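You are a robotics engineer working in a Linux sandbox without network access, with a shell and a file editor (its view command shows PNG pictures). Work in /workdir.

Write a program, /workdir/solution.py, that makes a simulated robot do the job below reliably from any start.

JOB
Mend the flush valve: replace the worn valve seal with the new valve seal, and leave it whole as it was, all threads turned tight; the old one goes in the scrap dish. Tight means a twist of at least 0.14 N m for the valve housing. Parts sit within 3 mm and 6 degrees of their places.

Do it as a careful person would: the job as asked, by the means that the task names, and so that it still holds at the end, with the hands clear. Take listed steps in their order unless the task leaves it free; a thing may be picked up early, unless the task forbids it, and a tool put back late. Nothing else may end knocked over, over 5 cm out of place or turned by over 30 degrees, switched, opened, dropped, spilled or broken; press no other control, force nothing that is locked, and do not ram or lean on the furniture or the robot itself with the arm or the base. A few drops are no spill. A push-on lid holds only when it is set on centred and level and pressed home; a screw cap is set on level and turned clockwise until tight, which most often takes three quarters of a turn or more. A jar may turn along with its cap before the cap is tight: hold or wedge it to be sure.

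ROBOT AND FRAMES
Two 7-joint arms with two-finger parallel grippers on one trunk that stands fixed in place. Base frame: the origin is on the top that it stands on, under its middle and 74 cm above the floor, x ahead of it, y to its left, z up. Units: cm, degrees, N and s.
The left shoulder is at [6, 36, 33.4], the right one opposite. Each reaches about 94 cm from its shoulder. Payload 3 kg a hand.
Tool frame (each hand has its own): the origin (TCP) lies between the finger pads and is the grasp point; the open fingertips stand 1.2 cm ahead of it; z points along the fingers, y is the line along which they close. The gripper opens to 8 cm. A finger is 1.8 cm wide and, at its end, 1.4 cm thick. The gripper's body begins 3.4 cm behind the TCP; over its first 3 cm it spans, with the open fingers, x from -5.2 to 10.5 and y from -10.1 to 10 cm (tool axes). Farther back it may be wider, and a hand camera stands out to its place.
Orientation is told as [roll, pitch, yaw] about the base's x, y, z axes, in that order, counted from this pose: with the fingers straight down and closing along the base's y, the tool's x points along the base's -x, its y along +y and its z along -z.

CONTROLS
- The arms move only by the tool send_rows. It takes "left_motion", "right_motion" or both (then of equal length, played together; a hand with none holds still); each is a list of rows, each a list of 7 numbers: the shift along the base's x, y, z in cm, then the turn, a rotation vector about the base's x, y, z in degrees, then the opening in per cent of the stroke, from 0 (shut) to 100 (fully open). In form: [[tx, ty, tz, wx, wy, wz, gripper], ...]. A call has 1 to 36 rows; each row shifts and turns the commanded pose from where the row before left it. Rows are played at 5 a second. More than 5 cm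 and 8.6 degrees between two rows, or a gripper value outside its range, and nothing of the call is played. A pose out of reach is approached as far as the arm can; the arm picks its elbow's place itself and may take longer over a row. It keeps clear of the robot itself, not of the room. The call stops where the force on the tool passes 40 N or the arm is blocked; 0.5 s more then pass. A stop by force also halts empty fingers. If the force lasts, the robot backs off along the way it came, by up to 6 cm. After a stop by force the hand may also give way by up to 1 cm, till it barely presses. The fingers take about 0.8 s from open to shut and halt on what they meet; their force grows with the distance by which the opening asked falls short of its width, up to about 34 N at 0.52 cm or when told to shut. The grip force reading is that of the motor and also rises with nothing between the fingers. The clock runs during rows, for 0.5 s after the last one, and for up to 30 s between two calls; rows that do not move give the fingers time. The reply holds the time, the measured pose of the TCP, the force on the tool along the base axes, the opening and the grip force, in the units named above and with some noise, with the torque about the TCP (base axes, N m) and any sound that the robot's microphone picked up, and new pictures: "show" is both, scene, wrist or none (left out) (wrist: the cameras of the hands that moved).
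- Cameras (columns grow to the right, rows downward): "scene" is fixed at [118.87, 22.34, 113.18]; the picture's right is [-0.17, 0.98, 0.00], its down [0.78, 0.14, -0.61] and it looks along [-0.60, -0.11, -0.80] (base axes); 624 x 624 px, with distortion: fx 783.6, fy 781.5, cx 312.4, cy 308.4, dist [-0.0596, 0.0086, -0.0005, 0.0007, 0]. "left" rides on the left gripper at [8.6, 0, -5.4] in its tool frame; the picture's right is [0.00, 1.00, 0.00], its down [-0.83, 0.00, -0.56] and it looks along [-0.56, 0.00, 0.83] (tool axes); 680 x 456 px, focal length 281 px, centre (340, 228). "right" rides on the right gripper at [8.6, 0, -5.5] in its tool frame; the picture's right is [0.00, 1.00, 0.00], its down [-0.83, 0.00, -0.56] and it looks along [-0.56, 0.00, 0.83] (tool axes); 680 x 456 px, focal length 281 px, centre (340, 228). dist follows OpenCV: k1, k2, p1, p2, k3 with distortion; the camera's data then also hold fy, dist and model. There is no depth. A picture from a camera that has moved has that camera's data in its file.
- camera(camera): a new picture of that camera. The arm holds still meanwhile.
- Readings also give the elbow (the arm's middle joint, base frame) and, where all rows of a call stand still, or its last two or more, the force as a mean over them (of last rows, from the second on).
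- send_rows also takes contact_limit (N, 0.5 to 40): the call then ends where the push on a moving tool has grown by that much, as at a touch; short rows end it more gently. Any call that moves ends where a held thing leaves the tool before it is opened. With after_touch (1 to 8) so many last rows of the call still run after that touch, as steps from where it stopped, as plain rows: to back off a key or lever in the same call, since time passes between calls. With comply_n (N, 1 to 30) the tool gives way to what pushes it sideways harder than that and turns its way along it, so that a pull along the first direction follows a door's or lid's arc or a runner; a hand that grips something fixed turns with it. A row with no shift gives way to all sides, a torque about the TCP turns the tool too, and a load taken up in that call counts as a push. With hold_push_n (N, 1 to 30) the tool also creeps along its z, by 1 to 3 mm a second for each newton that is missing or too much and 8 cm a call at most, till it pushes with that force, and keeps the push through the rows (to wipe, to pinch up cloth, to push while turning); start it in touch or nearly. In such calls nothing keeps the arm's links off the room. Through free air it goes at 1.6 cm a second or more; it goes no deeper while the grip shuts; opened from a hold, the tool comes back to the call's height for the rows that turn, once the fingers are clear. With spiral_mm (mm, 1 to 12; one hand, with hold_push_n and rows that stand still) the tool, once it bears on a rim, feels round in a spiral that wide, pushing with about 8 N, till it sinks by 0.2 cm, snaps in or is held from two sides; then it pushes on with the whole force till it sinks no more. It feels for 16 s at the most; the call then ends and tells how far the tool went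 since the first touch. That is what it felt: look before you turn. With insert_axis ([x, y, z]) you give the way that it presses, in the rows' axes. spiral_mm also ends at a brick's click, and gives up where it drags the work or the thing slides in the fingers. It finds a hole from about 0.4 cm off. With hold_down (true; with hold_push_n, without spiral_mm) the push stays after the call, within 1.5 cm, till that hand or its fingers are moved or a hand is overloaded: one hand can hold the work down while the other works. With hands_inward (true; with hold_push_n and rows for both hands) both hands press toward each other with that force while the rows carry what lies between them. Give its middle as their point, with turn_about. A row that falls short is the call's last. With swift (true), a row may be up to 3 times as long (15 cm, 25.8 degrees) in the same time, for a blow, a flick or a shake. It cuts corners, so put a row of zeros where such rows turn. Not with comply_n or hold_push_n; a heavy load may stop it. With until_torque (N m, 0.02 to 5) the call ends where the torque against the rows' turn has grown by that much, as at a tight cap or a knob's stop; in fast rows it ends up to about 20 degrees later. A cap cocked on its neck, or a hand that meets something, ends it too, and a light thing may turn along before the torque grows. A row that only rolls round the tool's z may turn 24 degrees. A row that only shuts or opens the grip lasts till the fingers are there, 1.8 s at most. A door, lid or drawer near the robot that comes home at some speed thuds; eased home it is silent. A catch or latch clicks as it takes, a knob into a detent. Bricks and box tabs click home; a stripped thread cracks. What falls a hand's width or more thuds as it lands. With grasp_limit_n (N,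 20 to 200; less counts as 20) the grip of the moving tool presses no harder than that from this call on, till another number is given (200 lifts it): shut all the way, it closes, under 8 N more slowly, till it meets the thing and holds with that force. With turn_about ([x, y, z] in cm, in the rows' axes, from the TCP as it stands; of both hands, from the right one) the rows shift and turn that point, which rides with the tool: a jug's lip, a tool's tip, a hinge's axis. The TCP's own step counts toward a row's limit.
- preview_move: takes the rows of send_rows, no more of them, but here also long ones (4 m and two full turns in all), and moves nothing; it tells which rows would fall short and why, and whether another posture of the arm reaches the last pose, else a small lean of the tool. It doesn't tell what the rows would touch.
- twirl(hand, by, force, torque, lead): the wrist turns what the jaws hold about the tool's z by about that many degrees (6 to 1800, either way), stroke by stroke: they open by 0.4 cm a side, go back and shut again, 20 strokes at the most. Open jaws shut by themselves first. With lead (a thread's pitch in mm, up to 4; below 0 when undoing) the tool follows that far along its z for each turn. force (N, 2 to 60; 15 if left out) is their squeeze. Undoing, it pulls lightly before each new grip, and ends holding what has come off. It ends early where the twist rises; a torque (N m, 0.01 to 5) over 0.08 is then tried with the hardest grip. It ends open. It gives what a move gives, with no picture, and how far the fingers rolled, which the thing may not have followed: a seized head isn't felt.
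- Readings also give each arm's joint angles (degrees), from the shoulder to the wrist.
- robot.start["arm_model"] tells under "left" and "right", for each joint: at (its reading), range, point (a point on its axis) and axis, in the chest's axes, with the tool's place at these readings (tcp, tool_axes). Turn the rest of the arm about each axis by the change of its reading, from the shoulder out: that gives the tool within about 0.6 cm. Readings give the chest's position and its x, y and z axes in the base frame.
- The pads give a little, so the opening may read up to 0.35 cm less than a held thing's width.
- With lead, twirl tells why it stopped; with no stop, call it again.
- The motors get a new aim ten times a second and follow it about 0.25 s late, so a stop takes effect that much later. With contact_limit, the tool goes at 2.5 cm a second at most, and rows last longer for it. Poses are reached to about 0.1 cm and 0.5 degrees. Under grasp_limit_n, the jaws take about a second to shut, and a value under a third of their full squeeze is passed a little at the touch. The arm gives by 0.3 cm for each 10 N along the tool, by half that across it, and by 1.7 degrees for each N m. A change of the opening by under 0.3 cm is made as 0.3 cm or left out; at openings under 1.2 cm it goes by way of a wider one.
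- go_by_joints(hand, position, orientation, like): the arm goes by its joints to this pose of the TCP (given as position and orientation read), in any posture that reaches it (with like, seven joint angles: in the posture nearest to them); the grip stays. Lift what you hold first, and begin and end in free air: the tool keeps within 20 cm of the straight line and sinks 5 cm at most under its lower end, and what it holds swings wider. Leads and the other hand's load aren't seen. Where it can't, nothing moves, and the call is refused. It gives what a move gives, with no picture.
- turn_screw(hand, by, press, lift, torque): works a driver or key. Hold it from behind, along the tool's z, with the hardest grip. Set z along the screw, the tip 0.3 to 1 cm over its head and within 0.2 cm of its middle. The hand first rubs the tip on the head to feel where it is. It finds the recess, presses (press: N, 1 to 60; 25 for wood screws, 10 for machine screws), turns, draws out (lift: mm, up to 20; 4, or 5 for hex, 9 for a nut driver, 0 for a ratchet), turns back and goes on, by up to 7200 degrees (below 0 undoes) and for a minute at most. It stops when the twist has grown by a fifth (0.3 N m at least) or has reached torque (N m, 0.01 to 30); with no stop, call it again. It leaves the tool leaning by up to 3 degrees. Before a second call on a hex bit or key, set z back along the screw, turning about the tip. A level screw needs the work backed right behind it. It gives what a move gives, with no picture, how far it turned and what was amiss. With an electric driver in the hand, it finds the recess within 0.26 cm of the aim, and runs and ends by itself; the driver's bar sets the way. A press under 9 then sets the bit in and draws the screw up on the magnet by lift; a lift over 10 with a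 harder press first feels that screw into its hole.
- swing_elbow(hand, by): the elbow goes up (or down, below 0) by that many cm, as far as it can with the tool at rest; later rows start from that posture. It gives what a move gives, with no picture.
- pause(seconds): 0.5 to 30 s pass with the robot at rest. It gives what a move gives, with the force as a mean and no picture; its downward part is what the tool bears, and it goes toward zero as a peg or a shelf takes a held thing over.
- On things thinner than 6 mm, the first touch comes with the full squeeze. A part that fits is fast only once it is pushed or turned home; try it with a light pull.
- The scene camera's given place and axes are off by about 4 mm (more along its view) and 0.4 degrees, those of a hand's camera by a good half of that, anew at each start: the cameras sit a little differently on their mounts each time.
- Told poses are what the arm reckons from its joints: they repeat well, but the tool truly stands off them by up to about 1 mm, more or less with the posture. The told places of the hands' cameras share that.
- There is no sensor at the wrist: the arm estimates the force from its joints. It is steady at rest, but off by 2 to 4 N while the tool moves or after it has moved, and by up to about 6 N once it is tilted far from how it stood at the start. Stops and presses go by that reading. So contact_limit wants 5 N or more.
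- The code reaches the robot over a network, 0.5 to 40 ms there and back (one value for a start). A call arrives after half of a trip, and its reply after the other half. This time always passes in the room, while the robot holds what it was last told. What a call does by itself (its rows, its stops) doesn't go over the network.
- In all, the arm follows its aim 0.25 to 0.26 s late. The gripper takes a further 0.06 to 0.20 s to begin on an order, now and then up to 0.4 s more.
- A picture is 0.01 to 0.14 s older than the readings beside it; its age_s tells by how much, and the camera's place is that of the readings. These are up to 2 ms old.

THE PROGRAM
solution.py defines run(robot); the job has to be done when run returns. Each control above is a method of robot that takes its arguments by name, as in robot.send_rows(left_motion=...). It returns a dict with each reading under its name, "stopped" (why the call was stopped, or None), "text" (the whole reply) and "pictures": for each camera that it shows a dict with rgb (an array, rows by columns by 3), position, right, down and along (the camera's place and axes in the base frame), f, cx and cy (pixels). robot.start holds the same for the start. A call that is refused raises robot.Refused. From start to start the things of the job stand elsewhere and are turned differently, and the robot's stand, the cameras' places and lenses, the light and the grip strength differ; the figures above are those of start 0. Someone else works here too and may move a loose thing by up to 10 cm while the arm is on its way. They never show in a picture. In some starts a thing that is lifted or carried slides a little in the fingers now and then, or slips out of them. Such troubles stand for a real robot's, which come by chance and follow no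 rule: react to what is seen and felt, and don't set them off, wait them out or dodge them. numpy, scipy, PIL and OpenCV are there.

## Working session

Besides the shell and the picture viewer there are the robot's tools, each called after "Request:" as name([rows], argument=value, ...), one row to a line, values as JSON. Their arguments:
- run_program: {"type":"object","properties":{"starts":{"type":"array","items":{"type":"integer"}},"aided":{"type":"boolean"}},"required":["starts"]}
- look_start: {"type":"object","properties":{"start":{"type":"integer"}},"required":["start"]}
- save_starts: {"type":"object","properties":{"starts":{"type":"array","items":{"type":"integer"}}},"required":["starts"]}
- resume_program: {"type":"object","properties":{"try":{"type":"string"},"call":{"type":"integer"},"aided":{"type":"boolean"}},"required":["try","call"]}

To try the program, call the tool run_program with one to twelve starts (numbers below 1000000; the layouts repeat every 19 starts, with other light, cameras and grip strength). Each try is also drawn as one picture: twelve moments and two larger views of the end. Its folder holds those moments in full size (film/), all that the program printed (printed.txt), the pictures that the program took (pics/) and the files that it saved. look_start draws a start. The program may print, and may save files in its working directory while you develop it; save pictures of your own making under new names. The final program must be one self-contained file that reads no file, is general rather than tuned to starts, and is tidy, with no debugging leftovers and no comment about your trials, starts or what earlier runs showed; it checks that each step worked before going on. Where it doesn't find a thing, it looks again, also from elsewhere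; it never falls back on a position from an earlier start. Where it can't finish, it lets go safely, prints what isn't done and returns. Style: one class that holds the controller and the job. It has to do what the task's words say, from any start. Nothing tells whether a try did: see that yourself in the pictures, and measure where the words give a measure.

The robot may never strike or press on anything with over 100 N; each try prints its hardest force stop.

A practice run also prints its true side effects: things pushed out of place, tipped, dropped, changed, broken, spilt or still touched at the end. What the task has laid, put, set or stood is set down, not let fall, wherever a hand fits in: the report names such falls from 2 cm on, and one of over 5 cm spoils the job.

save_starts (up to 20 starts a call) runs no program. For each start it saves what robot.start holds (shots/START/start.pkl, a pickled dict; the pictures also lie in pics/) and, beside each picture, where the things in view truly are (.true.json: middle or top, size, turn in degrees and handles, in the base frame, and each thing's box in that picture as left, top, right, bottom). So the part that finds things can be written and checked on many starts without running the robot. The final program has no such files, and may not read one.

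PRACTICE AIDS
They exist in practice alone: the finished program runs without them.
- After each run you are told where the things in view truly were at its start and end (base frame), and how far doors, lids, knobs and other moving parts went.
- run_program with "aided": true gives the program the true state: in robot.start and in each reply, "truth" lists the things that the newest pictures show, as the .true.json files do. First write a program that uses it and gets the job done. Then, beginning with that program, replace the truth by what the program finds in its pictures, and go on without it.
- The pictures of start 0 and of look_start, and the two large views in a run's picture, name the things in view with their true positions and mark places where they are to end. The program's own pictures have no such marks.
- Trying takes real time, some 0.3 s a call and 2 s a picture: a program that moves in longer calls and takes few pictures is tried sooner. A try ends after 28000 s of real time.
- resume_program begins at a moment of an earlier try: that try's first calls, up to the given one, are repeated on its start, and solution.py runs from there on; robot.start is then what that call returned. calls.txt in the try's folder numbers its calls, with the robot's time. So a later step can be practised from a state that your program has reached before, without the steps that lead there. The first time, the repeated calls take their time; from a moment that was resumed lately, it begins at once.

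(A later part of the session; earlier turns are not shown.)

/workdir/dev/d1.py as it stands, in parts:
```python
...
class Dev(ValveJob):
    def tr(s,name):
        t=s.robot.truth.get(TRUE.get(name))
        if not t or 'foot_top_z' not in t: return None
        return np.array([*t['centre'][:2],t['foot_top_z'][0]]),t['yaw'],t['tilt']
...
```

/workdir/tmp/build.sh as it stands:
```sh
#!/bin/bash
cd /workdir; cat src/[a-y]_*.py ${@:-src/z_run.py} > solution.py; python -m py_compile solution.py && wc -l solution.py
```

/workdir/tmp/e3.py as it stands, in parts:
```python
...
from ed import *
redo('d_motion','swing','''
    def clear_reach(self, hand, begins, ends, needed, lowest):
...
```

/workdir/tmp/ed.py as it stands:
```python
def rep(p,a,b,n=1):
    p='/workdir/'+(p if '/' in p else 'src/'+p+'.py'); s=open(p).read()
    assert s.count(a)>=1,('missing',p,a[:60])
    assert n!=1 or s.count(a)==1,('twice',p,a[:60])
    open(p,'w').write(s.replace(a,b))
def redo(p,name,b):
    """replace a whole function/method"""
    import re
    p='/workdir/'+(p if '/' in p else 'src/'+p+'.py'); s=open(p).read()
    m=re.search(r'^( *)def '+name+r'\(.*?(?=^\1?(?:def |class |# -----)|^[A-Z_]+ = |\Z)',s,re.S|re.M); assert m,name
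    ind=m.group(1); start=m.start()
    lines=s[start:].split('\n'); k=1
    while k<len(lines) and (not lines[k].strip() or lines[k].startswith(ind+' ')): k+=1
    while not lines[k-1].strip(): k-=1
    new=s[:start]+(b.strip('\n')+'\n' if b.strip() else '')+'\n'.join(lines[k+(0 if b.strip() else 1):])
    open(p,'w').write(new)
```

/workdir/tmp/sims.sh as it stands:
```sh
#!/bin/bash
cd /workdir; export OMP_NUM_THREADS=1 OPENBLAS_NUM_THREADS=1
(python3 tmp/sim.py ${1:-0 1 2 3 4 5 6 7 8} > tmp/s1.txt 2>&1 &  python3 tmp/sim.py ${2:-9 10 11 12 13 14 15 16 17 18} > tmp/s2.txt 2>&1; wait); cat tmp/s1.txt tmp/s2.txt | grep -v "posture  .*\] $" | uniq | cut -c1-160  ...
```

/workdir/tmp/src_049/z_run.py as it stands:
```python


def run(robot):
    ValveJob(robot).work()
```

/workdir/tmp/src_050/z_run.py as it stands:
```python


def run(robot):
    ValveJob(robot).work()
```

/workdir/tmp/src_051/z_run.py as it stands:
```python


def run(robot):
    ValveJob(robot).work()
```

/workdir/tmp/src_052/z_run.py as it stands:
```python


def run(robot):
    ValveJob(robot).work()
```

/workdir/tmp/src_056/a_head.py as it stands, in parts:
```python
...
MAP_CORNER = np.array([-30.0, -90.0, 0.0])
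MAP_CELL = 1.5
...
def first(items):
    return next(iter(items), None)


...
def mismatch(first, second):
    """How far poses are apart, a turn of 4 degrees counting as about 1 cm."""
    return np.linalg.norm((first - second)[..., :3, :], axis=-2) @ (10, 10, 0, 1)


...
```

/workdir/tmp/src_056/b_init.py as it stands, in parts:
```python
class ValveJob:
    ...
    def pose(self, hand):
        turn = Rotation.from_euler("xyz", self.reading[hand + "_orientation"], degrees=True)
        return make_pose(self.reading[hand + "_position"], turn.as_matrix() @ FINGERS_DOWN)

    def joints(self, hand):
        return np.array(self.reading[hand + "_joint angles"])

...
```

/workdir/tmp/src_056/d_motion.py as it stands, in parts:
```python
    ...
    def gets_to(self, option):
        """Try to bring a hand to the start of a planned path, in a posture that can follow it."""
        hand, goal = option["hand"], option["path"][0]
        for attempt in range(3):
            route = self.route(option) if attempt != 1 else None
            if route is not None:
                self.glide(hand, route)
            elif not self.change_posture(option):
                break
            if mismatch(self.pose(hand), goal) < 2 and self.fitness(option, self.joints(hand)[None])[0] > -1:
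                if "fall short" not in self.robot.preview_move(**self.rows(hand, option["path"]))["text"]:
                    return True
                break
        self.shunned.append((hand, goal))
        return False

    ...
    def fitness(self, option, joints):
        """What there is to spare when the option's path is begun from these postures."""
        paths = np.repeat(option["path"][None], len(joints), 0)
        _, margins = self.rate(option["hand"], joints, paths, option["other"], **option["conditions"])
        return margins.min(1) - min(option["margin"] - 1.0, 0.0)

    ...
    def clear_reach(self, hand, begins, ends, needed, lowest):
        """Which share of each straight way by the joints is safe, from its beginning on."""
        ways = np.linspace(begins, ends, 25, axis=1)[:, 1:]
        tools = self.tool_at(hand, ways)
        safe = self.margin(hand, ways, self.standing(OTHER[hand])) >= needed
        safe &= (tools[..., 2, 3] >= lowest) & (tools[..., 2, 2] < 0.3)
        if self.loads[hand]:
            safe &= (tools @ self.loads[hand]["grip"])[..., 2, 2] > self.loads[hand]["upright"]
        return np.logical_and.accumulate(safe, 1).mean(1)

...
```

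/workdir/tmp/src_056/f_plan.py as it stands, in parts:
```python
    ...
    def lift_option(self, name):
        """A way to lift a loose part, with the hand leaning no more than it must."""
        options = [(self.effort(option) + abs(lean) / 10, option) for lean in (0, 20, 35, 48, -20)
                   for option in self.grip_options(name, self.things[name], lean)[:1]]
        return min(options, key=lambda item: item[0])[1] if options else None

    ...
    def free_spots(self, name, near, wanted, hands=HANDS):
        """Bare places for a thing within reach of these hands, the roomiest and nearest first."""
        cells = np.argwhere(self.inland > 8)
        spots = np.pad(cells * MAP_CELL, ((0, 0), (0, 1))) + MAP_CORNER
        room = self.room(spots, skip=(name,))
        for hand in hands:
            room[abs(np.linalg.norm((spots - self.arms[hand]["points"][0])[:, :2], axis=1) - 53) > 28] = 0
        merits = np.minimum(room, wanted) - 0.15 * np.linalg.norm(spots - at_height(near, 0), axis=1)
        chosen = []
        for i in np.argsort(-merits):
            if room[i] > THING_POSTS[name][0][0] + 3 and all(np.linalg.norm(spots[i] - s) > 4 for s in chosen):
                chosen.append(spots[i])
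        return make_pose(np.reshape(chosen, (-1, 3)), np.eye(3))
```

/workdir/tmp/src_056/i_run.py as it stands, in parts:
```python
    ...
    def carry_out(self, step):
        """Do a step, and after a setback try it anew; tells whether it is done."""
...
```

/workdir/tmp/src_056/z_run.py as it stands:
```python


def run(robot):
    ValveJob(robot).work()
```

```bash
cd /workdir && python - <<'EOF'
import sys; sys.path.insert(0,'tmp')
from ed import *
rep('d_motion','''            if mismatch(self.pose(hand), goal) < 2 and self.fitness(option, self.joints(hand)[None])[0] > -1:
''','''            joints = self.joints(hand)
            fit_for_it = np.abs(joints - option["trace"][0]).max() < 8 or self.fitness(option, joints[None])[0] > -1
            if mismatch(self.pose(hand), goal) < 2 and fit_for_it:
''')
rep('d_motion','''        safe &= (tools[..., 2, 3] >= lowest) & (tools[..., 2, 2] < 0.3)
''','''        safe &= (tools[..., 2, 3] >= lowest) & (tools[..., 2, 2] < 0.3)
        safe &= (tools[..., 0, 3] > 0) & (tools[..., 2, 3] < 70)  # before the trunk, where the room is known
''')
rep('f_plan','''for lean in (0, 20, 35, 48, -20)''','''for lean in (0, 20, 35, 42, 48, -20)''')
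rep('f_plan','''        """Bare places for a thing within reach of these hands, the roomiest and nearest first."""
        cells = np.argwhere(self.inland > 8)
        spots = np.pad(cells * MAP_CELL, ((0, 0), (0, 1))) + MAP_CORNER
''','''        """Bare places before the trunk within reach of these hands, the roomiest and nearest first."""
        cells = np.argwhere(self.inland > 8)
        spots = np.pad(cells * MAP_CELL, ((0, 0), (0, 1))) + MAP_CORNER
        spots = spots[spots[:, 0] > 14]
''')
EOF
awk 'length>120' src/*.py; time tmp/sims.sh
```

```text
START 0 [41.4 8.7] 1.7
 button left [62. 6.]; housing right [54. -2.]; plunger right [63. 15.]; worn seal left [54. 26.] lean 45; seal left [ 38. -10.] lean 20; done 38 s rows 1512 joint moves 10
START 1 [33.9 -1.1] 2.2
 button left [ 48. -15.]; housing right [ 40. -18.]; plunger right [20. -2.]; worn seal right [59. 22.] lean 45; posture seal left [ 58 16 16 130 -8 34 -25] [-33 -19 87 142 29 43 -65] 
 miss right 1.5
 done 55 s rows 1567 joint moves 4
START 2 [ 8.9 19.1] -1.0
 valve right [ 32. -31.] lean 45; button left [24. 2.]; housing left [48. 34.]; plunger left [64. 33.]; worn seal left [ 20. -15.] lean 45; seal right [15. -2.] lean -20; posture valve right [-81 -15 74 143 27 103 4] [ 56 12 14 127 70 63 47] 
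 valve right [11. 19.] lean 60; done 58 s rows 2024 joint moves 13
START 3 [43. 8.6] 0.7
 button left [60. -2.]; housing right [ 46. -15.]; plunger right [68. 9.]; worn seal right [59. 23.] lean 45; posture seal left [ 35 15 40 136 -18 33 -61] [-50 -31 87 141 43 49 -1] 
 done 20 s rows 1588 joint moves 20
START 4 [40.2 -4.9] 3.2
 button left [56. 8.]; housing left [ 33. -27.]; plunger left [69. 8.]; posture worn seal left [-25 26 80 135 105 -1 39] [-16 35 16 105 36 65 47] 
 worn seal left [65. 28.] lean 45; done 20 s rows 1426 joint moves 6
START 5 [ 6.6 16.7] -1.0
 posture valve right [ -7 19 88 144 -60 11 -142] [ 9 -20 3 153 -16 73 -25] 
 valve right [ 36. -34.] lean 30; button left [ 50. -27.]; posture housing left [ 40 58 53 58 -43 81 8] [51 48 -8 64 6 68 31] 
 housing left [ 58. -20.]; plunger left [ 33. -21.]; worn seal left [ 18. -19.] lean 45; seal right [20. 4.] lean 48; valve right [ 8. 15.] lean 60; done 42 s rows 1923 joint moves 16
START 6 [42.5 -4.5] 2.5
 button left [57. 9.]; housing left [60. -3.]; plunger left [ 33. -30.]; worn seal left [66. 28.] lean 45; done 16 s rows 1526 joint moves 0
START 7 [ 49. -17.7] 2.7
 button right [54. 2.]; housing right [ 58. -48.]; plunger right [ 63. -30.]; worn seal right [40. 25.] lean 45; done 14 s rows 1484 joint moves 0
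START 8 [53. 8.9] 2.9
 button left [54. -9.]; posture housing right [ 73 25 -33 100 16 59 -71] [ 34 -13 26 151 9 40 -49] 
 housing right [27. 0.]; plunger right [69. 8.]; worn seal left [62. 28.] lean 45; posture seal left [ 22 24 48 128 -29 39 31] [102 35 -75 125 44 54 -25] 
 done 38 s rows 1549 joint moves 7
START 9 [35.5 3.4] 0.1
 valve right [40. -2.]; button left [64. 3.]; housing right [57. 6.]; plunger right [56. -8.]; worn seal left [52. 20.] lean 45; seal left [ 34. -24.] lean 35; valve right [35. 3.]; done 44 s rows 1726 joint moves 2
START 10 [40.9 5.9] 2.9
 button left [62. 6.]; housing right [21. 4.]; plunger right [54. 12.]; worn seal left [57. 26.] lean 45; done 44 s rows 1527 joint moves 4
START 11 [ 52.6 -14.7] 2.8
 button right [ 63. -45.]; housing right [57. 3.]; plunger right [ 54. -58.]; worn seal left [44. 17.] lean 45; done 17 s rows 1461 joint moves 1
START 12 [38.7 10.5] -1.0
 valve right [42. -0.]; button left [64. 6.]; housing left [58. -4.]; plunger left [ 30. -33.]; worn seal left [59. 27.] lean 45; posture valve right [ 90 1 -45 133 1 46 -91] [ 2 17 55 120 -18 51 -89] 
 valve right [39. 10.]; done 39 s rows 1685 joint moves 4
START 13 [43.9 1. ] 2.9
 button left [ 32. -20.]; housing left [62. -2.]; plunger right [69. 12.]; worn seal left [55. 17.] lean 45; seal left [ 45. -18.] lean 20; done 32 s rows 1534 joint moves 3
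START 14 [48.2 -7.8] 4.8
 button right [ 64. -20.]; housing right [36. 12.]; plunger left [ 51. -22.]; worn seal right [21. 3.] lean 45; done 17 s rows 1605 joint moves 2
START 15 [21.4 17.6] -1.0
 valve right [ 42. -24.]; button left [30. -6.]; posture housing left [ 21 43 52 85 -35 70 -42] [ 44 60 5 43 -4 78 -41] 
 housing left [ 62. -21.]; plunger left [ 32. -15.]; posture worn seal left [ 34 38 35 93 134 -14 26] [ 79 20 -8 129 84 41 47] 
 worn seal left [ 18. -19.] lean 45; posture seal left [ 54 -34 -77 165 -36 84 20] [ 65 14 -5 135 1 80 -1] 
 seal left [22. 8.] lean 48; valve right [21. 18.]; done 37 s rows 1844 joint moves 18
START 16 [ 49.8 -15.3] 3.5
 button left [60. 2.]; housing left [63. 15.]; plunger right [ 60. -50.]; worn seal left [48. 25.] lean 45; done 16 s rows 1565 joint moves 0
START 17 [53.4 8.1] 2.8
 button left [ 51. -12.]; posture housing right [ 72 25 -33 101 15 59 -42] [ -2 -7 59 142 9 41 -49] 
 housing right [32. 3.]; plunger right [69. 6.]; worn seal left [63. 30.] lean 45; done 27 s rows 1518 joint moves 7
START 18 [27.7 3.8] -1.0
 valve right [42. 0.]; button left [ 34. -18.]; housing left [62. 6.]; plunger right [30. -4.]; worn seal left [55. 28.] lean 45; seal left [75. 22.] lean 35; valve right [28. 4.]; done 29 s rows 1836 joint moves 4
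real	5m20.332s
user	10m32.560s
sys	0m1.309s
```

```bash
cd /workdir && cat > dev/p3.py <<'EOF'
def main(j):
    _print('fit_seal',j.carry_out(j.fit_seal),j.stack,j.tr('seal'),j.tr('valve'))
EOF
tmp/build.sh dev/d1.py dev/p3.py; sed -n 268,270p runs/058_start110/calls.txt
```

```text
1987 solution.py
268 426.3 s send_rows
269 426.3 s camera
270 429.5 s send_rows
```

Request:
resume_program(try="058_start110", call=269, aided=true)

```text
start 110: the program ran to its end; ended at 549 s after 83 calls; force stops 0; side effects: none; picture: runs/059_start110/film.png
truly, at the start (base frame, cm): valve base middle [21.4, 17.5, 6.9], turned -158.0 degrees; new valve seal middle [20.4, 42.4, 1.1], turned -123.0 degrees; valve housing middle [21.4, 17.5, 7.3], turned -158.0 degrees; flush button middle [21.4, 17.5, 13.4], turned -158.0 degrees; scrap dish top [18.2, -19.7, 0.4], turned 88.0 degrees; valve leaflet middle [45.8, 14.4, 13.3], turned -72.0 degrees; yellow t-shirt middle [40.9, 64.9, 4.2], its own corners (two of the hem, then the upper outer ends) [[40.9, 72.3, 0.5], [42.3, 65.0, 0.5], [31.6, 59.6, 0.5], [49.4, 69.9, 0.5]], the middle of its top edge [40.0, 57.0, 1.1], 19% lying open; small washing basket middle [41.0, 65.0, 4.3], turned 180.0 degrees; spares tray middle [20.4, 42.4, 0.6], turned -123.0 degrees
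truly, at the end (base frame, cm): valve base middle [42.3, -25.2, 6.9], turned 143.0 degrees; new valve seal middle [42.3, -25.2, 10.1], turned 111.0 degrees; valve plunger middle [24.0, -0.2, 3.2], turned 150.0 degrees; valve float middle [24.0, -0.1, 1.8], turned 150.0 degrees; valve housing middle [56.9, -21.0, 5.1], turned -149.0 degrees; flush button middle [32.8, -12.2, 1.0], turned 119.0 degrees; worn valve seal middle [19.3, -19.3, 1.1], turned 76.0 degrees; scrap dish top [18.2, -19.4, 0.4], turned 88.0 degrees; scrap dish middle [18.2, -19.4, 1.1], turned -92.0 degrees; valve leaflet middle [45.8, 14.4, 13.3], turned -72.0 degrees; yellow t-shirt middle [40.9, 64.9, 4.2], its own corners (two of the hem, then the upper outer ends) [[40.9, 72.3, 0.5], [42.3, 65.0, 0.5], [31.6, 59.6, 0.5], [49.4, 69.9, 0.5]], the middle of its top edge [40.0, 57.0, 1.1], 19% lying open
fit_seal True {'base': 0.0, 'seal': np.float64(9.469999999999999)} (array([ 42.3, -25.2,   9.3]), 111.0, 0) (array([ 42.3, -25.2,   0. ]), 143.0, 0)
```

```bash
cd /workdir && tmp/build.sh; d=$(ls -d runs/*_start110 | tail -1); echo $d; cut -c1-210 $d/log.txt | head -70
```

```text
1912 solution.py
runs/059_start110
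resume (np.float64(0.0), '/workdir/runs/058_start110/state_6.pkl')
  POSTURE left [ 31.2  31.4  36.9 117.9  35.1  49.8  54.3] -> [ 56. -39. -80. 165. -39.  86.  23.]
   .270 430s l 10  p[19.29, -19.47, 46.02] o[-0.5, 44.9, 15.4] f[2.2, 1.7, -1.0] tz0.03 w6.04 
   .271 432s l 0 {'like': [-3, -25, -12, 124, 15, 100, 48]} p[40.97, 39.78, 46.3] o[0.4, 27.9, 60.6] f[0.6, -0.5, -1.3] tz0.0 w6.04 
   .272 434s l 0 {'like': [27, -32, -46, 145, -12, 93, 35]} p[32.31, 46.06, 29.74] o[9.0, 33.4, 42.6] f[1.4, 0.3, 0.7] tz0.21 w6.04 
   .273 436s l 0 {'like': [56, -39, -80, 165, -39, 86, 23]} p[20.73, 42.19, 13.79] o[-0.3, 47.9, -0.3] f[3.8, 3.5, 0.1] tz0.42 w6.04 
   .274 437s l 2  p[20.61, 42.19, 13.76] o[-0.2, 47.9, 0.0] f[4.6, 3.1, 0.0] tz0.42 w6.04 
  -> [ 54.4 -34.9 -77.4 165.4 -36.1  83.9  20.2] True
  spot#276 seal 2 [20.44 42.25  0.4 ] 0.0 err [ 0.04 -0.15  0.  ] yaw -123.0 tilt 0
   .277 438s l 2  p[20.63, 42.19, 13.76] o[-0.2, 47.9, 0.0] f[4.5, 3.1, 0.0] tz0.42 w6.04 
   .278 439s l 6  p[20.7, 42.21, 4.83] o[0.4, 48.2, 0.4] f[3.4, 3.3, 0.8] tz0.42 w6.04 
  spot#279 seal 2 [20.38 42.32  0.4 ] 0.0 err [-0.02 -0.08  0.  ] yaw -123.0 tilt 0
   .280 440s l 3  p[20.62, 42.32, 3.81] o[0.3, 48.1, 0.4] f[3.2, 2.2, -0.6] tz0.31 w6.04 
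   .281 442s l 5 {'contact_limit': 8} p[20.6, 42.36, 2.36] o[0.1, 47.9, -0.1] f[3.2, 3.3, 0.5] tz0.43 w6.04 
   .282 443s l 3 {'contact_limit': 7} p[20.59, 42.37, 1.86] o[0.2, 47.6, 0.0] f[2.1, 3.5, 4.6] tz0.31 w6.04 
   .283 444s l 2  p[20.68, 42.36, 1.88] o[-0.1, 47.7, -0.5] f[1.0, 3.7, 6.0] tz0.4 w3.71 
  learn#284 seal [20.44 42.27  0.4 ] up [-0. -0.] err [-0.06 -0.13 -0.  ] yaw 0 -122.0 tilt 0
   .285 446s l 7  p[20.61, 42.38, 13.83] o[-0.3, 47.8, -0.3] f[2.7, 2.2, -2.2] tz0.18 w3.71 
  POSTURE left [ 52.3 -31.6 -74.6 165.7 -34.   82.2  17.5] -> [ 40.   4.  16. 149.  -4.  75.  -1.]
   .286 456s l 2  p[20.63, 42.37, 13.83] o[-0.3, 47.8, -0.3] f[2.7, 2.2, -2.2] tz0.2 w3.71 
   .287 458s l 0 {'like': [38, -59, -32, 129, -21, 122, -2]} p[26.9, 46.75, 49.91] o[-8.4, 17.4, -19.4] f[1.8, 1.4, -1.1] tz0.11 w3.71 
   .288 460s l 0 {'like': [40, -22, 14, 123, -2, 126, -10]} p[21.23, 14.77, 45.81] o[-0.3, 47.8, -60.8] f[3.2, 3.5, 1.9] tz0.57 w3.71 
   .289 463s l 10  p[21.19, 14.97, 13.53] o[0.3, 47.5, -59.8] f[3.0, 2.4, 1.0] tz0.53 w3.71 
  -> [ 38.7   4.   17.4 149.   -4.   74.8  -0.6] True
  check#291 seal [21.1  15.13 11.88] up [-0.01  0.  ] err [-0.    0.03 -0.22] yaw -60 178.0 tilt 0
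   .292 464s l 6  p[21.09, 14.75, 4.63] o[-0.3, 47.8, -60.4] f[1.9, 1.9, 1.2] tz0.36 w3.71 
   .293 466s l 5 {'contact_limit': 8} p[21.06, 14.88, 2.61] o[0.1, 47.7, -60.1] f[2.1, 2.3, 2.4] tz0.43 w3.71 
   .294 468s l 20 {'contact_limit': 5} p[21.12, 14.83, 1.44] o[0.1, 47.7, -60.1] f[2.5, 1.9, 2.4] tz0.43 w3.71 stopped in row 10 (left hand): the force on the tool changed by as much as was asked; the commanded
   .295 470s l 2  p[21.12, 14.86, 1.45] o[0.1, 47.7, -60.1] f[2.3, 2.3, 1.9] tz0.43 w5.58 
   .296 472s l 7  p[21.04, 14.95, 13.48] o[0.1, 47.6, -60.0] f[3.9, 2.3, -0.2] tz0.39 w5.58 
  spot#297 seal 2 [20.92 14.79  0.  ] -59.7 err [ 0.02 -0.01  0.  ] yaw 179.0 tilt 0
   .298 477s l 26  p[25.01, 65.9, 46.04] o[-0.1, -0.1, -0.1] f[1.3, -0.4, 0.2] tz-0.03 w5.58 
   .300 485s r 36  p[20.88, 14.79, 20.19] o[-0.2, 0.1, 150.4] f[-1.8, -0.1, 3.3] tz0.03 w2.34 
   .301 486s r 3  p[20.85, 14.78, 13.29] o[-0.2, 0.1, 150.4] f[-1.9, -2.2, 2.9] tz0.05 w2.34 
  spot#303 seal 2 [20.97 14.81  0.  ] -59.7 err [0.07 0.01 0.  ] yaw 179.0 tilt 0
   .304 488s r 2  p[20.85, 14.78, 13.29] o[-0.2, 0.1, 150.4] f[-2.0, -2.2, 2.8] tz0.06 w6.16 
   .305 490s r 6  p[20.98, 14.84, 4.4] o[0.1, -0.4, 150.3] f[-1.3, 1.1, 3.6] tz-0.02 w6.16 
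  spot#306 seal 2 [20.95 14.8   0.  ] -59.7 err [ 0.05 -0.    0.  ] yaw 179.0 tilt 0
   .307 491s r 3  p[21.0, 14.83, 3.39] o[-0.1, 0.1, 150.3] f[-1.6, 0.9, 3.7] tz-0.05 w6.16 
   .308 492s r 5 {'contact_limit': 8} p[20.97, 14.76, 1.99] o[0.3, 0.2, 149.8] f[-2.3, 0.0, 3.0] tz0.09 w6.16 
   .309 493s r 4 {'contact_limit': 7} p[20.98, 14.81, 1.39] o[-0.2, 0.1, 150.5] f[-4.6, -1.0, 1.7] tz0.04 w6.16 
   .310 495s r 2  p[20.97, 14.81, 1.38] o[-0.2, 0.1, 150.5] f[-4.7, -0.8, 2.0] tz0.04 w3.63 
  learn#311 seal [20.94 14.83  0.  ] up [ 0. -0.] err [0.04 0.03 0.  ] yaw -60 179.0 tilt 0
   .312 497s r 7  p[20.92, 14.73, 13.45] o[-0.2, 0.1, 150.5] f[-4.5, -0.1, 0.5] tz0.0 w3.63 
   .313 503s r 25  p[42.18, -25.55, 19.31] o[0.0, 0.0, 81.5] f[-3.1, 0.0, 0.7] tz-0.06 w3.63 
  check#315 seal [ 42.13 -25.62  17.96] up [ 0. -0.] err [-0.07 -0.12  0.06] yaw -129 110.0 tilt 0
  spot#315 valve 2 [ 42.21 -25.38   0.  ] -37.9 err [0.01 0.02 0.  ] yaw 142.0 tilt 0
   .316 505s r 7  p[41.52, -25.18, 16.54] o[0.0, 0.0, 81.5] f[-1.8, -0.8, 3.6] tz-0.1 w3.63 
   .317 506s r 3  p[41.5, -25.26, 15.99] o[-0.5, 0.0, 81.5] f[-2.1, -0.4, 2.0] tz-0.15 w3.63 
   .318 507s r 2  p[41.44, -25.14, 15.58] o[-0.5, 0.0, 81.5] f[-1.9, -1.5, 1.2] tz0.09 w3.63 
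   .319 508s r 9 {'contact_limit': 6} p[41.44, -25.14, 15.19] o[-0.2, 0.3, 81.5] f[-4.3, -2.3, 3.3] tz-0.03 w3.63 stopped in row 5 (right hand): the force on the tool changed by as much as was asked; the comman
   .320 509s r 3  p[41.44, -25.14, 15.19] o[-0.2, 0.3, 81.5] f[-4.2, -2.3, 3.0] tz-0.02 w3.63 
   .321 510s r 2  p[41.42, -25.13, 16.21] o[-0.2, 0.3, 81.5] f[-0.8, 1.2, -0.7] tz-0.17 w3.63 
  check#322 seal [ 41.44 -25.21  14.82] up [0. 0.] err [ 0.04 -0.11  0.02] yaw -129 110.0 tilt 1
  spot#322 valve 2 [ 42.28 -25.36   0.  ] -37.9 err [0.08 0.04 0.  ] yaw 142.0 tilt 0
   .323 512s r 3  p[42.31, -25.34, 16.57] o[-0.2, 0.3, 81.5] f[-4.2, 0.9, -0.1] tz-0.12 w3.63 
   .324 513s r 3  p[42.27, -25.19, 16.05] o[-0.2, -0.2, 81.5] f[-1.4, 0.2, 1.6] tz-0.04 w3.63 
   .325 514s r 2  p[42.25, -25.34, 15.52] o[-0.2, -0.2, 81.5] f[-0.1, 0.4, 3.4] tz0.07 w3.63 
   .326 516s r 8 {'contact_limit': 6} p[42.25, -25.34, 14.9] o[-0.2, 0.3, 81.5] f[-0.5, -1.6, 4.3] tz0.03 w4.33 stopped in row 7 (right hand): the force on the tool changed by as much as was asked; the commande
   .327 517s r 3  p[42.25, -25.34, 14.9] o[-0.2, 0.3, 81.5] f[-0.8, -1.7, 4.5] tz0.04 w4.37 
   .328 518s r 2  p[42.24, -25.33, 15.11] o[-0.2, 0.3, 81.5] f[-1.4, -2.3, 2.3] tz0.13 w4.37 
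   .329 519s r 5  p[42.27, -25.32, 14.92] o[-0.2, 0.4, 81.5] f[-4.2, -2.2, 10.7] tz0.09 w4.37 
   .330 520s r 2  p[42.26, -25.34, 15.15] o[-0.2, 0.3, 81.5] f[-2.4, -2.1, 0.4] tz-0.02 w4.37 
   .331 522s r 6  p[42.33, -25.31, 14.87] o[-0.3, 0.3, 81.5] f[-5.0, -2.5, 14.5] tz-0.05 w4.37 
   .332 522s r 2  p[42.18, -25.29, 14.95] o[-0.1, 0.3, 81.5] f[-2.1, -1.4, -1.9] tz-0.01 w4.37 
   .333 524s r 7  p[42.29, -25.32, 14.57] o[-0.2, 0.3, 81.5] f[-4.8, -2.2, 9.5] tz-0.01 w4.37 
   .334 525s r 2  p[42.25, -25.35, 14.69] o[-0.1, 0.3, 81.5] f[-2.3, -1.5, 0.9] tz-0.11 w4.37 
   .335 527s r 7  p[42.35, -25.32, 14.24] o[-0.4, 0.2, 81.5] f[-2.3, 1.1, 10.6] tz0.0 w4.37 
   .336 528s r 2  p[42.22, -25.32, 14.38] o[-0.2, 0.3, 81.5] f[-0.5, 0.6, -0.4] tz0.0 w4.37 
   .337 530s r 8  p[42.33, -25.31, 13.74] o[-0.4, 0.2, 81.5] f[-2.6, 1.4, 10.4] tz0.03 w4.37 
```

```bash
cd /workdir && tmp/build.sh && cp solution.py tmp/final_060.py && rm -rf tmp/src_060 && cp -r src tmp/src_060 && diff tmp/final_056.py solution.py; tail -3 solution.py
```

```text
1912 solution.py
743c743,745
<             if mismatch(self.pose(hand), goal) < 2 and self.fitness(option, self.joints(hand)[None])[0] > -1:
---
>             joints = self.joints(hand)
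>             fit_for_it = np.abs(joints - option["trace"][0]).max() < 8 or self.fitness(option, joints[None])[0] > -1
>             if mismatch(self.pose(hand), goal) < 2 and fit_for_it:
791a794
>         safe &= (tools[..., 0, 3] > 0) & (tools[..., 2, 3] < 70)  # before the trunk, where the room is known
1092c1095
<         options = [(self.effort(option) + abs(lean) / 10, option) for lean in (0, 20, 35, 48, -20)
---
>         options = [(self.effort(option) + abs(lean) / 10, option) for lean in (0, 20, 35, 42, 48, -20)
1152c1155
<         """Bare places for a thing within reach of these hands, the roomiest and nearest first."""
---
>         """Bare places before the trunk within reach of these hands, the roomiest and nearest first."""
1154a1158
>         spots = spots[spots[:, 0] > 14]

def run(robot):
    ValveJob(robot).work()
```

Request:
run_program(starts=[112,113,114,115,116,117,118,119,123,126,127,129])

```text
start 112: the program ran to its end; ended at 735 s after 500 calls; force stops 0; side effects: none; picture: runs/060_start112/film.png
truly, at the start (base frame, cm): valve base middle [53.2, 8.0, 6.9], turned 98.0 degrees; new valve seal middle [25.0, -13.0, 1.1], turned 33.0 degrees; valve housing middle [53.2, 8.0, 7.3], turned 98.0 degrees; flush button middle [53.2, 8.0, 13.4], turned 98.0 degrees; scrap dish top [62.8, 29.4, 0.4], turned -147.0 degrees; scrap dish middle [62.8, 29.4, 1.1], turned 33.0 degrees; valve leaflet middle [24.7, 20.6, 13.3], turned 30.0 degrees
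truly, at the end (base frame, cm): valve base middle [53.4, 8.0, 6.9], turned 96.0 degrees; valve housing middle [53.4, 8.0, 7.3], turned 95.0 degrees; flush button middle [53.4, 8.0, 13.4], turned 96.0 degrees; worn valve seal middle [63.3, 30.6, 1.1], turned 109.0 degrees; scrap dish top [63.4, 29.3, 0.4], turned -149.0 degrees
truly, parts that move: teal gift box right lid wing turns from 90 (shut) to 0 (open) degrees: 0 at the start, 0 to 0 on the way, 0 at the end; teal gift box right back ear turns from 90 (shut) to 0 (open) degrees: 0 at the start, 0 to 0 on the way, 0 at the end; teal gift box right side turns from 90 (shut) to 0 (open) degrees: 0 at the start, 0 to 0 on the way, 0 at the end; teal gift box right front ear turns from 90 (shut) to 0 (open) degrees: -0 at the start, -0 to -0 on the way, -0 at the end
The flush valve is mended.

start 113: the program ran to its end; ended at 446 s after 278 calls; force stops 0; side effects: none; picture: runs/060_start113/film.png
truly, at the start (base frame, cm): valve base middle [27.8, 3.9, 6.9], turned 78.0 degrees; new valve seal middle [14.5, -10.7, 1.1], turned 52.0 degrees; valve housing middle [27.8, 3.9, 7.3], turned 78.0 degrees; flush button middle [27.8, 3.9, 13.4], turned 78.0 degrees; scrap dish top [54.7, 27.0, 0.4], turned -121.0 degrees; scrap dish middle [54.7, 27.0, 1.1], turned 59.0 degrees; valve leaflet middle [22.9, 25.2, 13.3], turned 47.0 degrees
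truly, at the end (base frame, cm): valve base middle [41.7, -0.4, 6.9], turned 93.0 degrees; new valve seal middle [44.0, -5.2, 1.9], turned 170.0 degrees; valve plunger middle [50.9, 12.0, 3.2], turned 89.0 degrees; valve float middle [50.9, 12.1, 1.8], turned 87.0 degrees; valve housing middle [33.0, -22.4, 5.1], turned 143.0 degrees; flush button middle [60.0, 7.5, 1.0], turned 90.0 degrees; worn valve seal middle [55.3, 27.6, 1.1], turned 50.0 degrees; scrap dish top [54.8, 27.0, 0.4], turned -121.0 degrees
Setback: the left hand has lost the seal
Setback: no hand gets to work at the seal
Setback: no hand gets to work at the seal
Setback: no hand gets to work at the seal
Not done: put the new seal on; push the seal home with the plunger; set the housing on; turn the housing tight; press the button on; stand the valve back in its place; take the hands clear.

start 114: the program ran to its end; ended at 772 s after 522 calls; force stops 0; side effects: none; picture: runs/060_start114/film.png
truly, at the start (base frame, cm): valve base middle [41.4, 8.8, 6.9], turned 59.0 degrees; new valve seal middle [14.2, -9.2, 1.1], turned 34.0 degrees; valve housing middle [41.4, 8.8, 7.3], turned 59.0 degrees; flush button middle [41.4, 8.8, 13.4], turned 59.0 degrees; scrap dish top [53.3, 24.7, 0.4], turned -98.0 degrees; valve leaflet middle [24.3, 25.3, 13.3], turned 50.0 degrees; scrap dish middle [53.3, 24.7, 1.1], turned 82.0 degrees
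truly, at the end (base frame, cm): valve base middle [41.6, 10.9, 6.9], turned 49.0 degrees; new valve seal middle [41.7, 10.9, 4.1], turned 52.0 degrees; valve housing middle [41.6, 10.9, 7.3], turned 49.0 degrees; flush button middle [41.6, 10.9, 13.4], turned 49.0 degrees; worn valve seal middle [54.4, 25.3, 1.1], turned 68.0 degrees; scrap dish top [53.4, 24.5, 0.4], turned -98.0 degrees
Setback: the seal does not slide down the rod
The flush valve is mended.

start 115: the program ran to its end; ended at 840 s after 563 calls; force stops 0; side effects: none; picture: runs/060_start115/film.png
truly, at the start (base frame, cm): valve base middle [34.0, -1.1, 6.9], turned 23.0 degrees; new valve seal middle [20.2, -15.6, 1.1], turned 16.0 degrees; valve housing middle [34.0, -1.1, 7.3], turned 23.0 degrees; flush button middle [34.0, -1.1, 13.4], turned 23.0 degrees; scrap dish top [59.7, 22.8, 0.4], turned -121.0 degrees; scrap dish middle [59.7, 22.8, 1.1], turned 59.0 degrees; valve leaflet middle [25.1, 22.1, 13.3], turned 32.0 degrees; spares tray middle [20.2, -15.6, 0.6], turned 16.0 degrees
truly, at the end (base frame, cm): valve base middle [36.4, -1.0, 6.9], turned 23.0 degrees; valve housing middle [36.4, -1.0, 7.3], turned 21.0 degrees; flush button middle [36.4, -1.0, 13.4], turned 23.0 degrees; worn valve seal middle [60.0, 23.4, 1.1], turned -4.0 degrees; scrap dish top [59.6, 22.9, 0.4], turned -121.0 degrees
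The flush valve is mended.

start 116: the program ran to its end; ended at 1015 s after 659 calls; force stops 0; side effects: none; picture: runs/060_start116/film.png
truly, at the start (base frame, cm): valve base middle [9.1, 18.9, 6.9], turned -55.0 degrees; valve housing middle [9.1, 18.9, 7.3], turned -55.0 degrees; flush button middle [9.1, 18.9, 13.4], turned -55.0 degrees; valve leaflet middle [45.5, -0.9, 13.3], turned -76.0 degrees; yellow t-shirt middle [40.9, 65.0, 4.2], its own corners (two of the hem, then the upper outer ends) [[40.8, 72.3, 0.5], [42.3, 65.0, 0.5], [31.5, 59.6, 0.5], [49.4, 69.9, 0.5]], the middle of its top edge [40.0, 57.0, 1.1], 19% lying open; small washing basket middle [41.0, 65.0, 4.3], turned -180.0 degrees; spares tray middle [22.7, 36.3, 0.6], turned -78.0 degrees; scrap dish middle [19.9, -15.8, 1.1], turned -110.0 degrees
truly, at the end (base frame, cm): valve base middle [10.9, 17.2, 6.9], turned -55.0 degrees; valve housing middle [10.9, 17.2, 7.3], turned 19.0 degrees; flush button middle [10.9, 17.2, 13.4], turned -56.0 degrees; worn valve seal middle [19.7, -14.9, 1.1], turned -61.0 degrees; scrap dish top [19.6, -15.7, 0.4], turned 71.0 degrees; yellow t-shirt middle [40.9, 65.0, 4.2], its own corners (two of the hem, then the upper outer ends) [[40.8, 72.3, 0.5], [42.3, 65.0, 0.5], [31.5, 59.6, 0.5], [49.4, 69.9, 0.5]], the middle of its top edge [40.0, 57.0, 1.1], 19% lying open
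truly, parts that move: teal gift box right lid wing turns from 90 (shut) to 0 (open) degrees: 0 at the start, 0 to 0 on the way, 0 at the end; teal gift box lid flap turns from 90 (shut) to 0 (open) degrees: 0 at the start, 0 to 0 on the way, 0 at the end; teal gift box lid turns from 90 (shut) to 0 (open) degrees: 0 at the start, 0 to 0 on the way, 0 at the end; teal gift box right back ear turns from 90 (shut) to 0 (open) degrees: 0 at the start, 0 to 0 on the way, 0 at the end; teal gift box back wall turns from 90 (shut) to 0 (open) degrees: -0 at the start, -0 to -0 on the way, -0 at the end; teal gift box right side turns from 90 (shut) to 0 (open) degrees: 0 at the start, 0 to 0 on the way, 0 at the end; teal gift box front wall turns from 90 (shut) to 0 (open) degrees: -0 at the start, -0 to -0 on the way, -0 at the end; teal gift box right front ear turns from 90 (shut) to 0 (open) degrees: -0 at the start, -0 to -0 on the way, -0 at the end
Setback: the left hand has lost the housing
The flush valve is mended.

start 117: the program ran to its end; ended at 781 s after 525 calls; force stops 0; side effects: none; picture: runs/060_start117/film.png
truly, at the start (base frame, cm): valve base middle [43.0, 8.7, 6.9], turned 98.0 degrees; new valve seal middle [17.7, -12.9, 1.1], turned 45.0 degrees; valve housing middle [43.0, 8.7, 7.3], turned 98.0 degrees; flush button middle [43.0, 8.7, 13.4], turned 98.0 degrees; scrap dish top [58.3, 24.4, 0.4], turned -110.0 degrees; scrap dish middle [58.3, 24.4, 1.1], turned 70.0 degrees; valve leaflet middle [24.6, 24.5, 13.3], turned 31.0 degrees
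truly, at the end (base frame, cm): valve base middle [42.5, 7.5, 6.9], turned 104.0 degrees; new valve seal middle [42.5, 7.5, 4.1], turned -170.0 degrees; valve plunger middle [42.4, 7.5, 8.0], turned 73.0 degrees; valve float middle [42.5, 7.5, 6.6], turned 73.0 degrees; valve housing middle [42.5, 7.5, 7.3], turned 103.0 degrees; flush button middle [42.5, 7.5, 13.4], turned 104.0 degrees; worn valve seal middle [58.7, 23.6, 1.1], turned 12.0 degrees; scrap dish top [57.9, 24.6, 0.4], turned -110.0 degrees
The flush valve is mended.

start 118: the program ran to its end; ended at 729 s after 491 calls; force stops 0; side effects: none; picture: runs/060_start118/film.png
truly, at the start (base frame, cm): valve base middle [40.2, -4.9, 6.9], turned 25.0 degrees; new valve seal middle [16.6, -14.4, 1.1], turned 43.0 degrees; valve housing middle [40.2, -4.9, 7.3], turned 25.0 degrees; flush button middle [40.2, -4.9, 13.4], turned 25.0 degrees; scrap dish top [65.1, 27.0, 0.4], turned -123.0 degrees; valve leaflet middle [29.0, 26.2, 13.3], turned 47.0 degrees; scrap dish middle [65.1, 27.0, 1.1], turned 57.0 degrees
truly, at the end (base frame, cm): valve base middle [40.4, -5.3, 6.9], turned 16.0 degrees; new valve seal middle [40.4, -5.3, 4.1], turned 16.0 degrees; valve plunger middle [40.4, -5.3, 8.0], turned -28.0 degrees; valve float middle [40.4, -5.2, 6.6], turned -28.0 degrees; valve housing middle [40.4, -5.3, 7.3], turned 13.0 degrees; flush button middle [40.4, -5.3, 13.4], turned 17.0 degrees; worn valve seal middle [65.0, 27.8, 1.1], turned 48.0 degrees; scrap dish top [64.8, 27.1, 0.4], turned -122.0 degrees
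Setback: the button has moved
The flush valve is mended.

start 119: the program ran to its end; ended at 976 s after 646 calls; force stops 0; side effects: none; picture: runs/060_start119/film.png
truly, at the start (base frame, cm): valve base middle [6.8, 16.5, 6.9], turned -104.0 degrees; new valve seal middle [19.9, 40.4, 1.1], turned -77.0 degrees; valve housing middle [6.8, 16.5, 7.3], turned -104.0 degrees; flush button middle [6.8, 16.5, 13.4], turned -104.0 degrees; scrap dish top [17.9, -19.8, 0.4], turned 127.0 degrees; valve leaflet middle [45.5, 12.2, 13.3], turned -110.0 degrees; yellow t-shirt middle [40.9, 65.0, 4.2], its own corners (two of the hem, then the upper outer ends) [[40.8, 72.3, 0.5], [42.3, 65.0, 0.5], [31.5, 59.6, 0.5], [49.4, 69.9, 0.5]], the middle of its top edge [40.0, 57.0, 1.1], 19% lying open; small washing basket middle [41.0, 65.0, 4.3], turned -180.0 degrees; spares tray middle [19.9, 40.4, 0.6], turned -77.0 degrees
truly, at the end (base frame, cm): valve base middle [8.5, 14.7, 6.9], turned -109.0 degrees; valve housing middle [8.5, 14.7, 7.3], turned -105.0 degrees; flush button middle [8.5, 14.7, 13.4], turned -108.0 degrees; worn valve seal middle [18.3, -19.0, 1.1], turned 22.0 degrees; scrap dish top [17.9, -20.0, 0.4], turned 128.0 degrees; yellow t-shirt middle [40.9, 65.0, 4.2], its own corners (two of the hem, then the upper outer ends) [[40.8, 72.3, 0.5], [42.3, 65.0, 0.5], [31.5, 59.6, 0.5], [49.4, 69.9, 0.5]], the middle of its top edge [40.0, 57.0, 1.1], 19% lying open
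Setback: the left hand has lost the plunger
Setback: the hand does not get to its work
The flush valve is mended.

start 123: the program ran to its end; ended at 840 s after 534 calls; force stops 0; side effects: none; picture: runs/060_start123/film.png
truly, at the start (base frame, cm): valve base middle [35.6, 3.6, 6.9], turned 17.0 degrees; new valve seal middle [11.2, -18.6, 1.1], turned 8.0 degrees; valve housing middle [35.6, 3.6, 7.3], turned 17.0 degrees; flush button middle [35.6, 3.6, 13.4], turned 17.0 degrees; scrap dish top [51.7, 19.3, 0.4], turned -142.0 degrees; valve leaflet middle [23.7, 24.0, 13.3], turned 59.0 degrees; scrap dish middle [51.7, 19.3, 1.1], turned 38.0 degrees
truly, at the end (base frame, cm): valve base middle [35.4, 3.5, 6.9], turned 17.0 degrees; valve housing middle [35.4, 3.5, 7.3], turned 15.0 degrees; flush button middle [35.4, 3.5, 13.4], turned 17.0 degrees; worn valve seal middle [52.1, 20.2, 1.1], turned 40.0 degrees; scrap dish top [51.5, 19.5, 0.4], turned -141.0 degrees
The flush valve is mended.

start 126: the program ran to its end; ended at 761 s after 506 calls; force stops 0; side effects: none; picture: runs/060_start126/film.png
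truly, at the start (base frame, cm): valve base middle [38.9, 10.3, 6.9], turned 6.0 degrees; new valve seal middle [18.7, -14.6, 1.1], turned 71.0 degrees; valve housing middle [38.9, 10.3, 7.3], turned 6.0 degrees; flush button middle [38.9, 10.3, 13.4], turned 6.0 degrees; scrap dish top [60.2, 26.5, 0.4], turned -113.0 degrees; scrap dish middle [60.2, 26.5, 1.1], turned 67.0 degrees; valve leaflet middle [23.2, 24.0, 13.3], turned 43.0 degrees
truly, at the end (base frame, cm): valve base middle [39.0, 10.1, 6.9], turned 9.0 degrees; valve housing middle [39.0, 10.1, 7.3], turned 8.0 degrees; flush button middle [39.0, 10.1, 13.4], turned 9.0 degrees; worn valve seal middle [60.9, 27.0, 1.1], turned -51.0 degrees; scrap dish top [60.4, 26.4, 0.4], turned -113.0 degrees
The flush valve is mended.

start 127: the program ran to its end; ended at 745 s after 496 calls; force stops 0; side effects: none; picture: runs/060_start127/film.png
truly, at the start (base frame, cm): valve base middle [44.1, 1.4, 6.9], turned 61.0 degrees; new valve seal middle [11.4, -17.5, 1.1], turned 13.0 degrees; valve housing middle [44.1, 1.4, 7.3], turned 61.0 degrees; flush button middle [44.1, 1.4, 13.4], turned 61.0 degrees; scrap dish top [54.5, 16.8, 0.4], turned -115.0 degrees; scrap dish middle [54.5, 16.8, 1.1], turned 65.0 degrees; valve leaflet middle [22.8, 19.1, 13.3], turned 60.0 degrees
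truly, at the end (base frame, cm): valve base middle [45.2, 1.0, 6.9], turned 51.0 degrees; valve housing middle [45.2, 1.0, 7.3], turned 48.0 degrees; flush button middle [45.2, 1.0, 13.4], turned 51.0 degrees; worn valve seal middle [54.9, 17.3, 1.1], turned 57.0 degrees; scrap dish top [54.6, 16.7, 0.4], turned -115.0 degrees
The flush valve is mended.

start 129: the program ran to its end; ended at 879 s after 569 calls; force stops 0; side effects: none; picture: runs/060_start129/film.png
truly, at the start (base frame, cm): valve base middle [21.4, 17.6, 6.9], turned -158.0 degrees; new valve seal middle [20.4, 42.4, 1.1], turned -123.0 degrees; valve housing middle [21.4, 17.6, 7.3], turned -158.0 degrees; flush button middle [21.4, 17.6, 13.4], turned -158.0 degrees; scrap dish top [18.2, -19.7, 0.4], turned 88.0 degrees; valve leaflet middle [45.8, 14.5, 13.3], turned -72.0 degrees; yellow t-shirt middle [40.9, 65.0, 4.2], its own corners (two of the hem, then the upper outer ends) [[40.8, 72.3, 0.5], [42.3, 65.0, 0.5], [31.5, 59.6, 0.5], [49.4, 69.9, 0.5]], the middle of its top edge [40.0, 57.0, 1.1], 19% lying open; small washing basket middle [41.0, 65.0, 4.3], turned -180.0 degrees; spares tray middle [20.4, 42.4, 0.6], turned -123.0 degrees
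truly, at the end (base frame, cm): valve base middle [23.7, 17.5, 6.9], turned -159.0 degrees; new valve seal middle [23.8, 17.5, 4.1], turned -154.0 degrees; valve plunger middle [23.7, 17.5, 8.0], turned 138.0 degrees; valve float middle [23.6, 17.5, 6.6], turned 142.0 degrees; valve housing middle [23.7, 17.5, 7.3], turned -156.0 degrees; flush button middle [23.7, 17.5, 13.4], turned -159.0 degrees; worn valve seal middle [18.3, -18.7, 1.1], turned 113.0 degrees; scrap dish top [18.3, -19.7, 0.4], turned 88.0 degrees; yellow t-shirt middle [40.9, 65.0, 4.2], its own corners (two of the hem, then the upper outer ends) [[40.8, 72.3, 0.5], [42.3, 65.0, 0.5], [31.5, 59.6, 0.5], [49.4, 69.9, 0.5]], the middle of its top edge [40.0, 57.0, 1.1], 19% lying open
The flush valve is mended.
```

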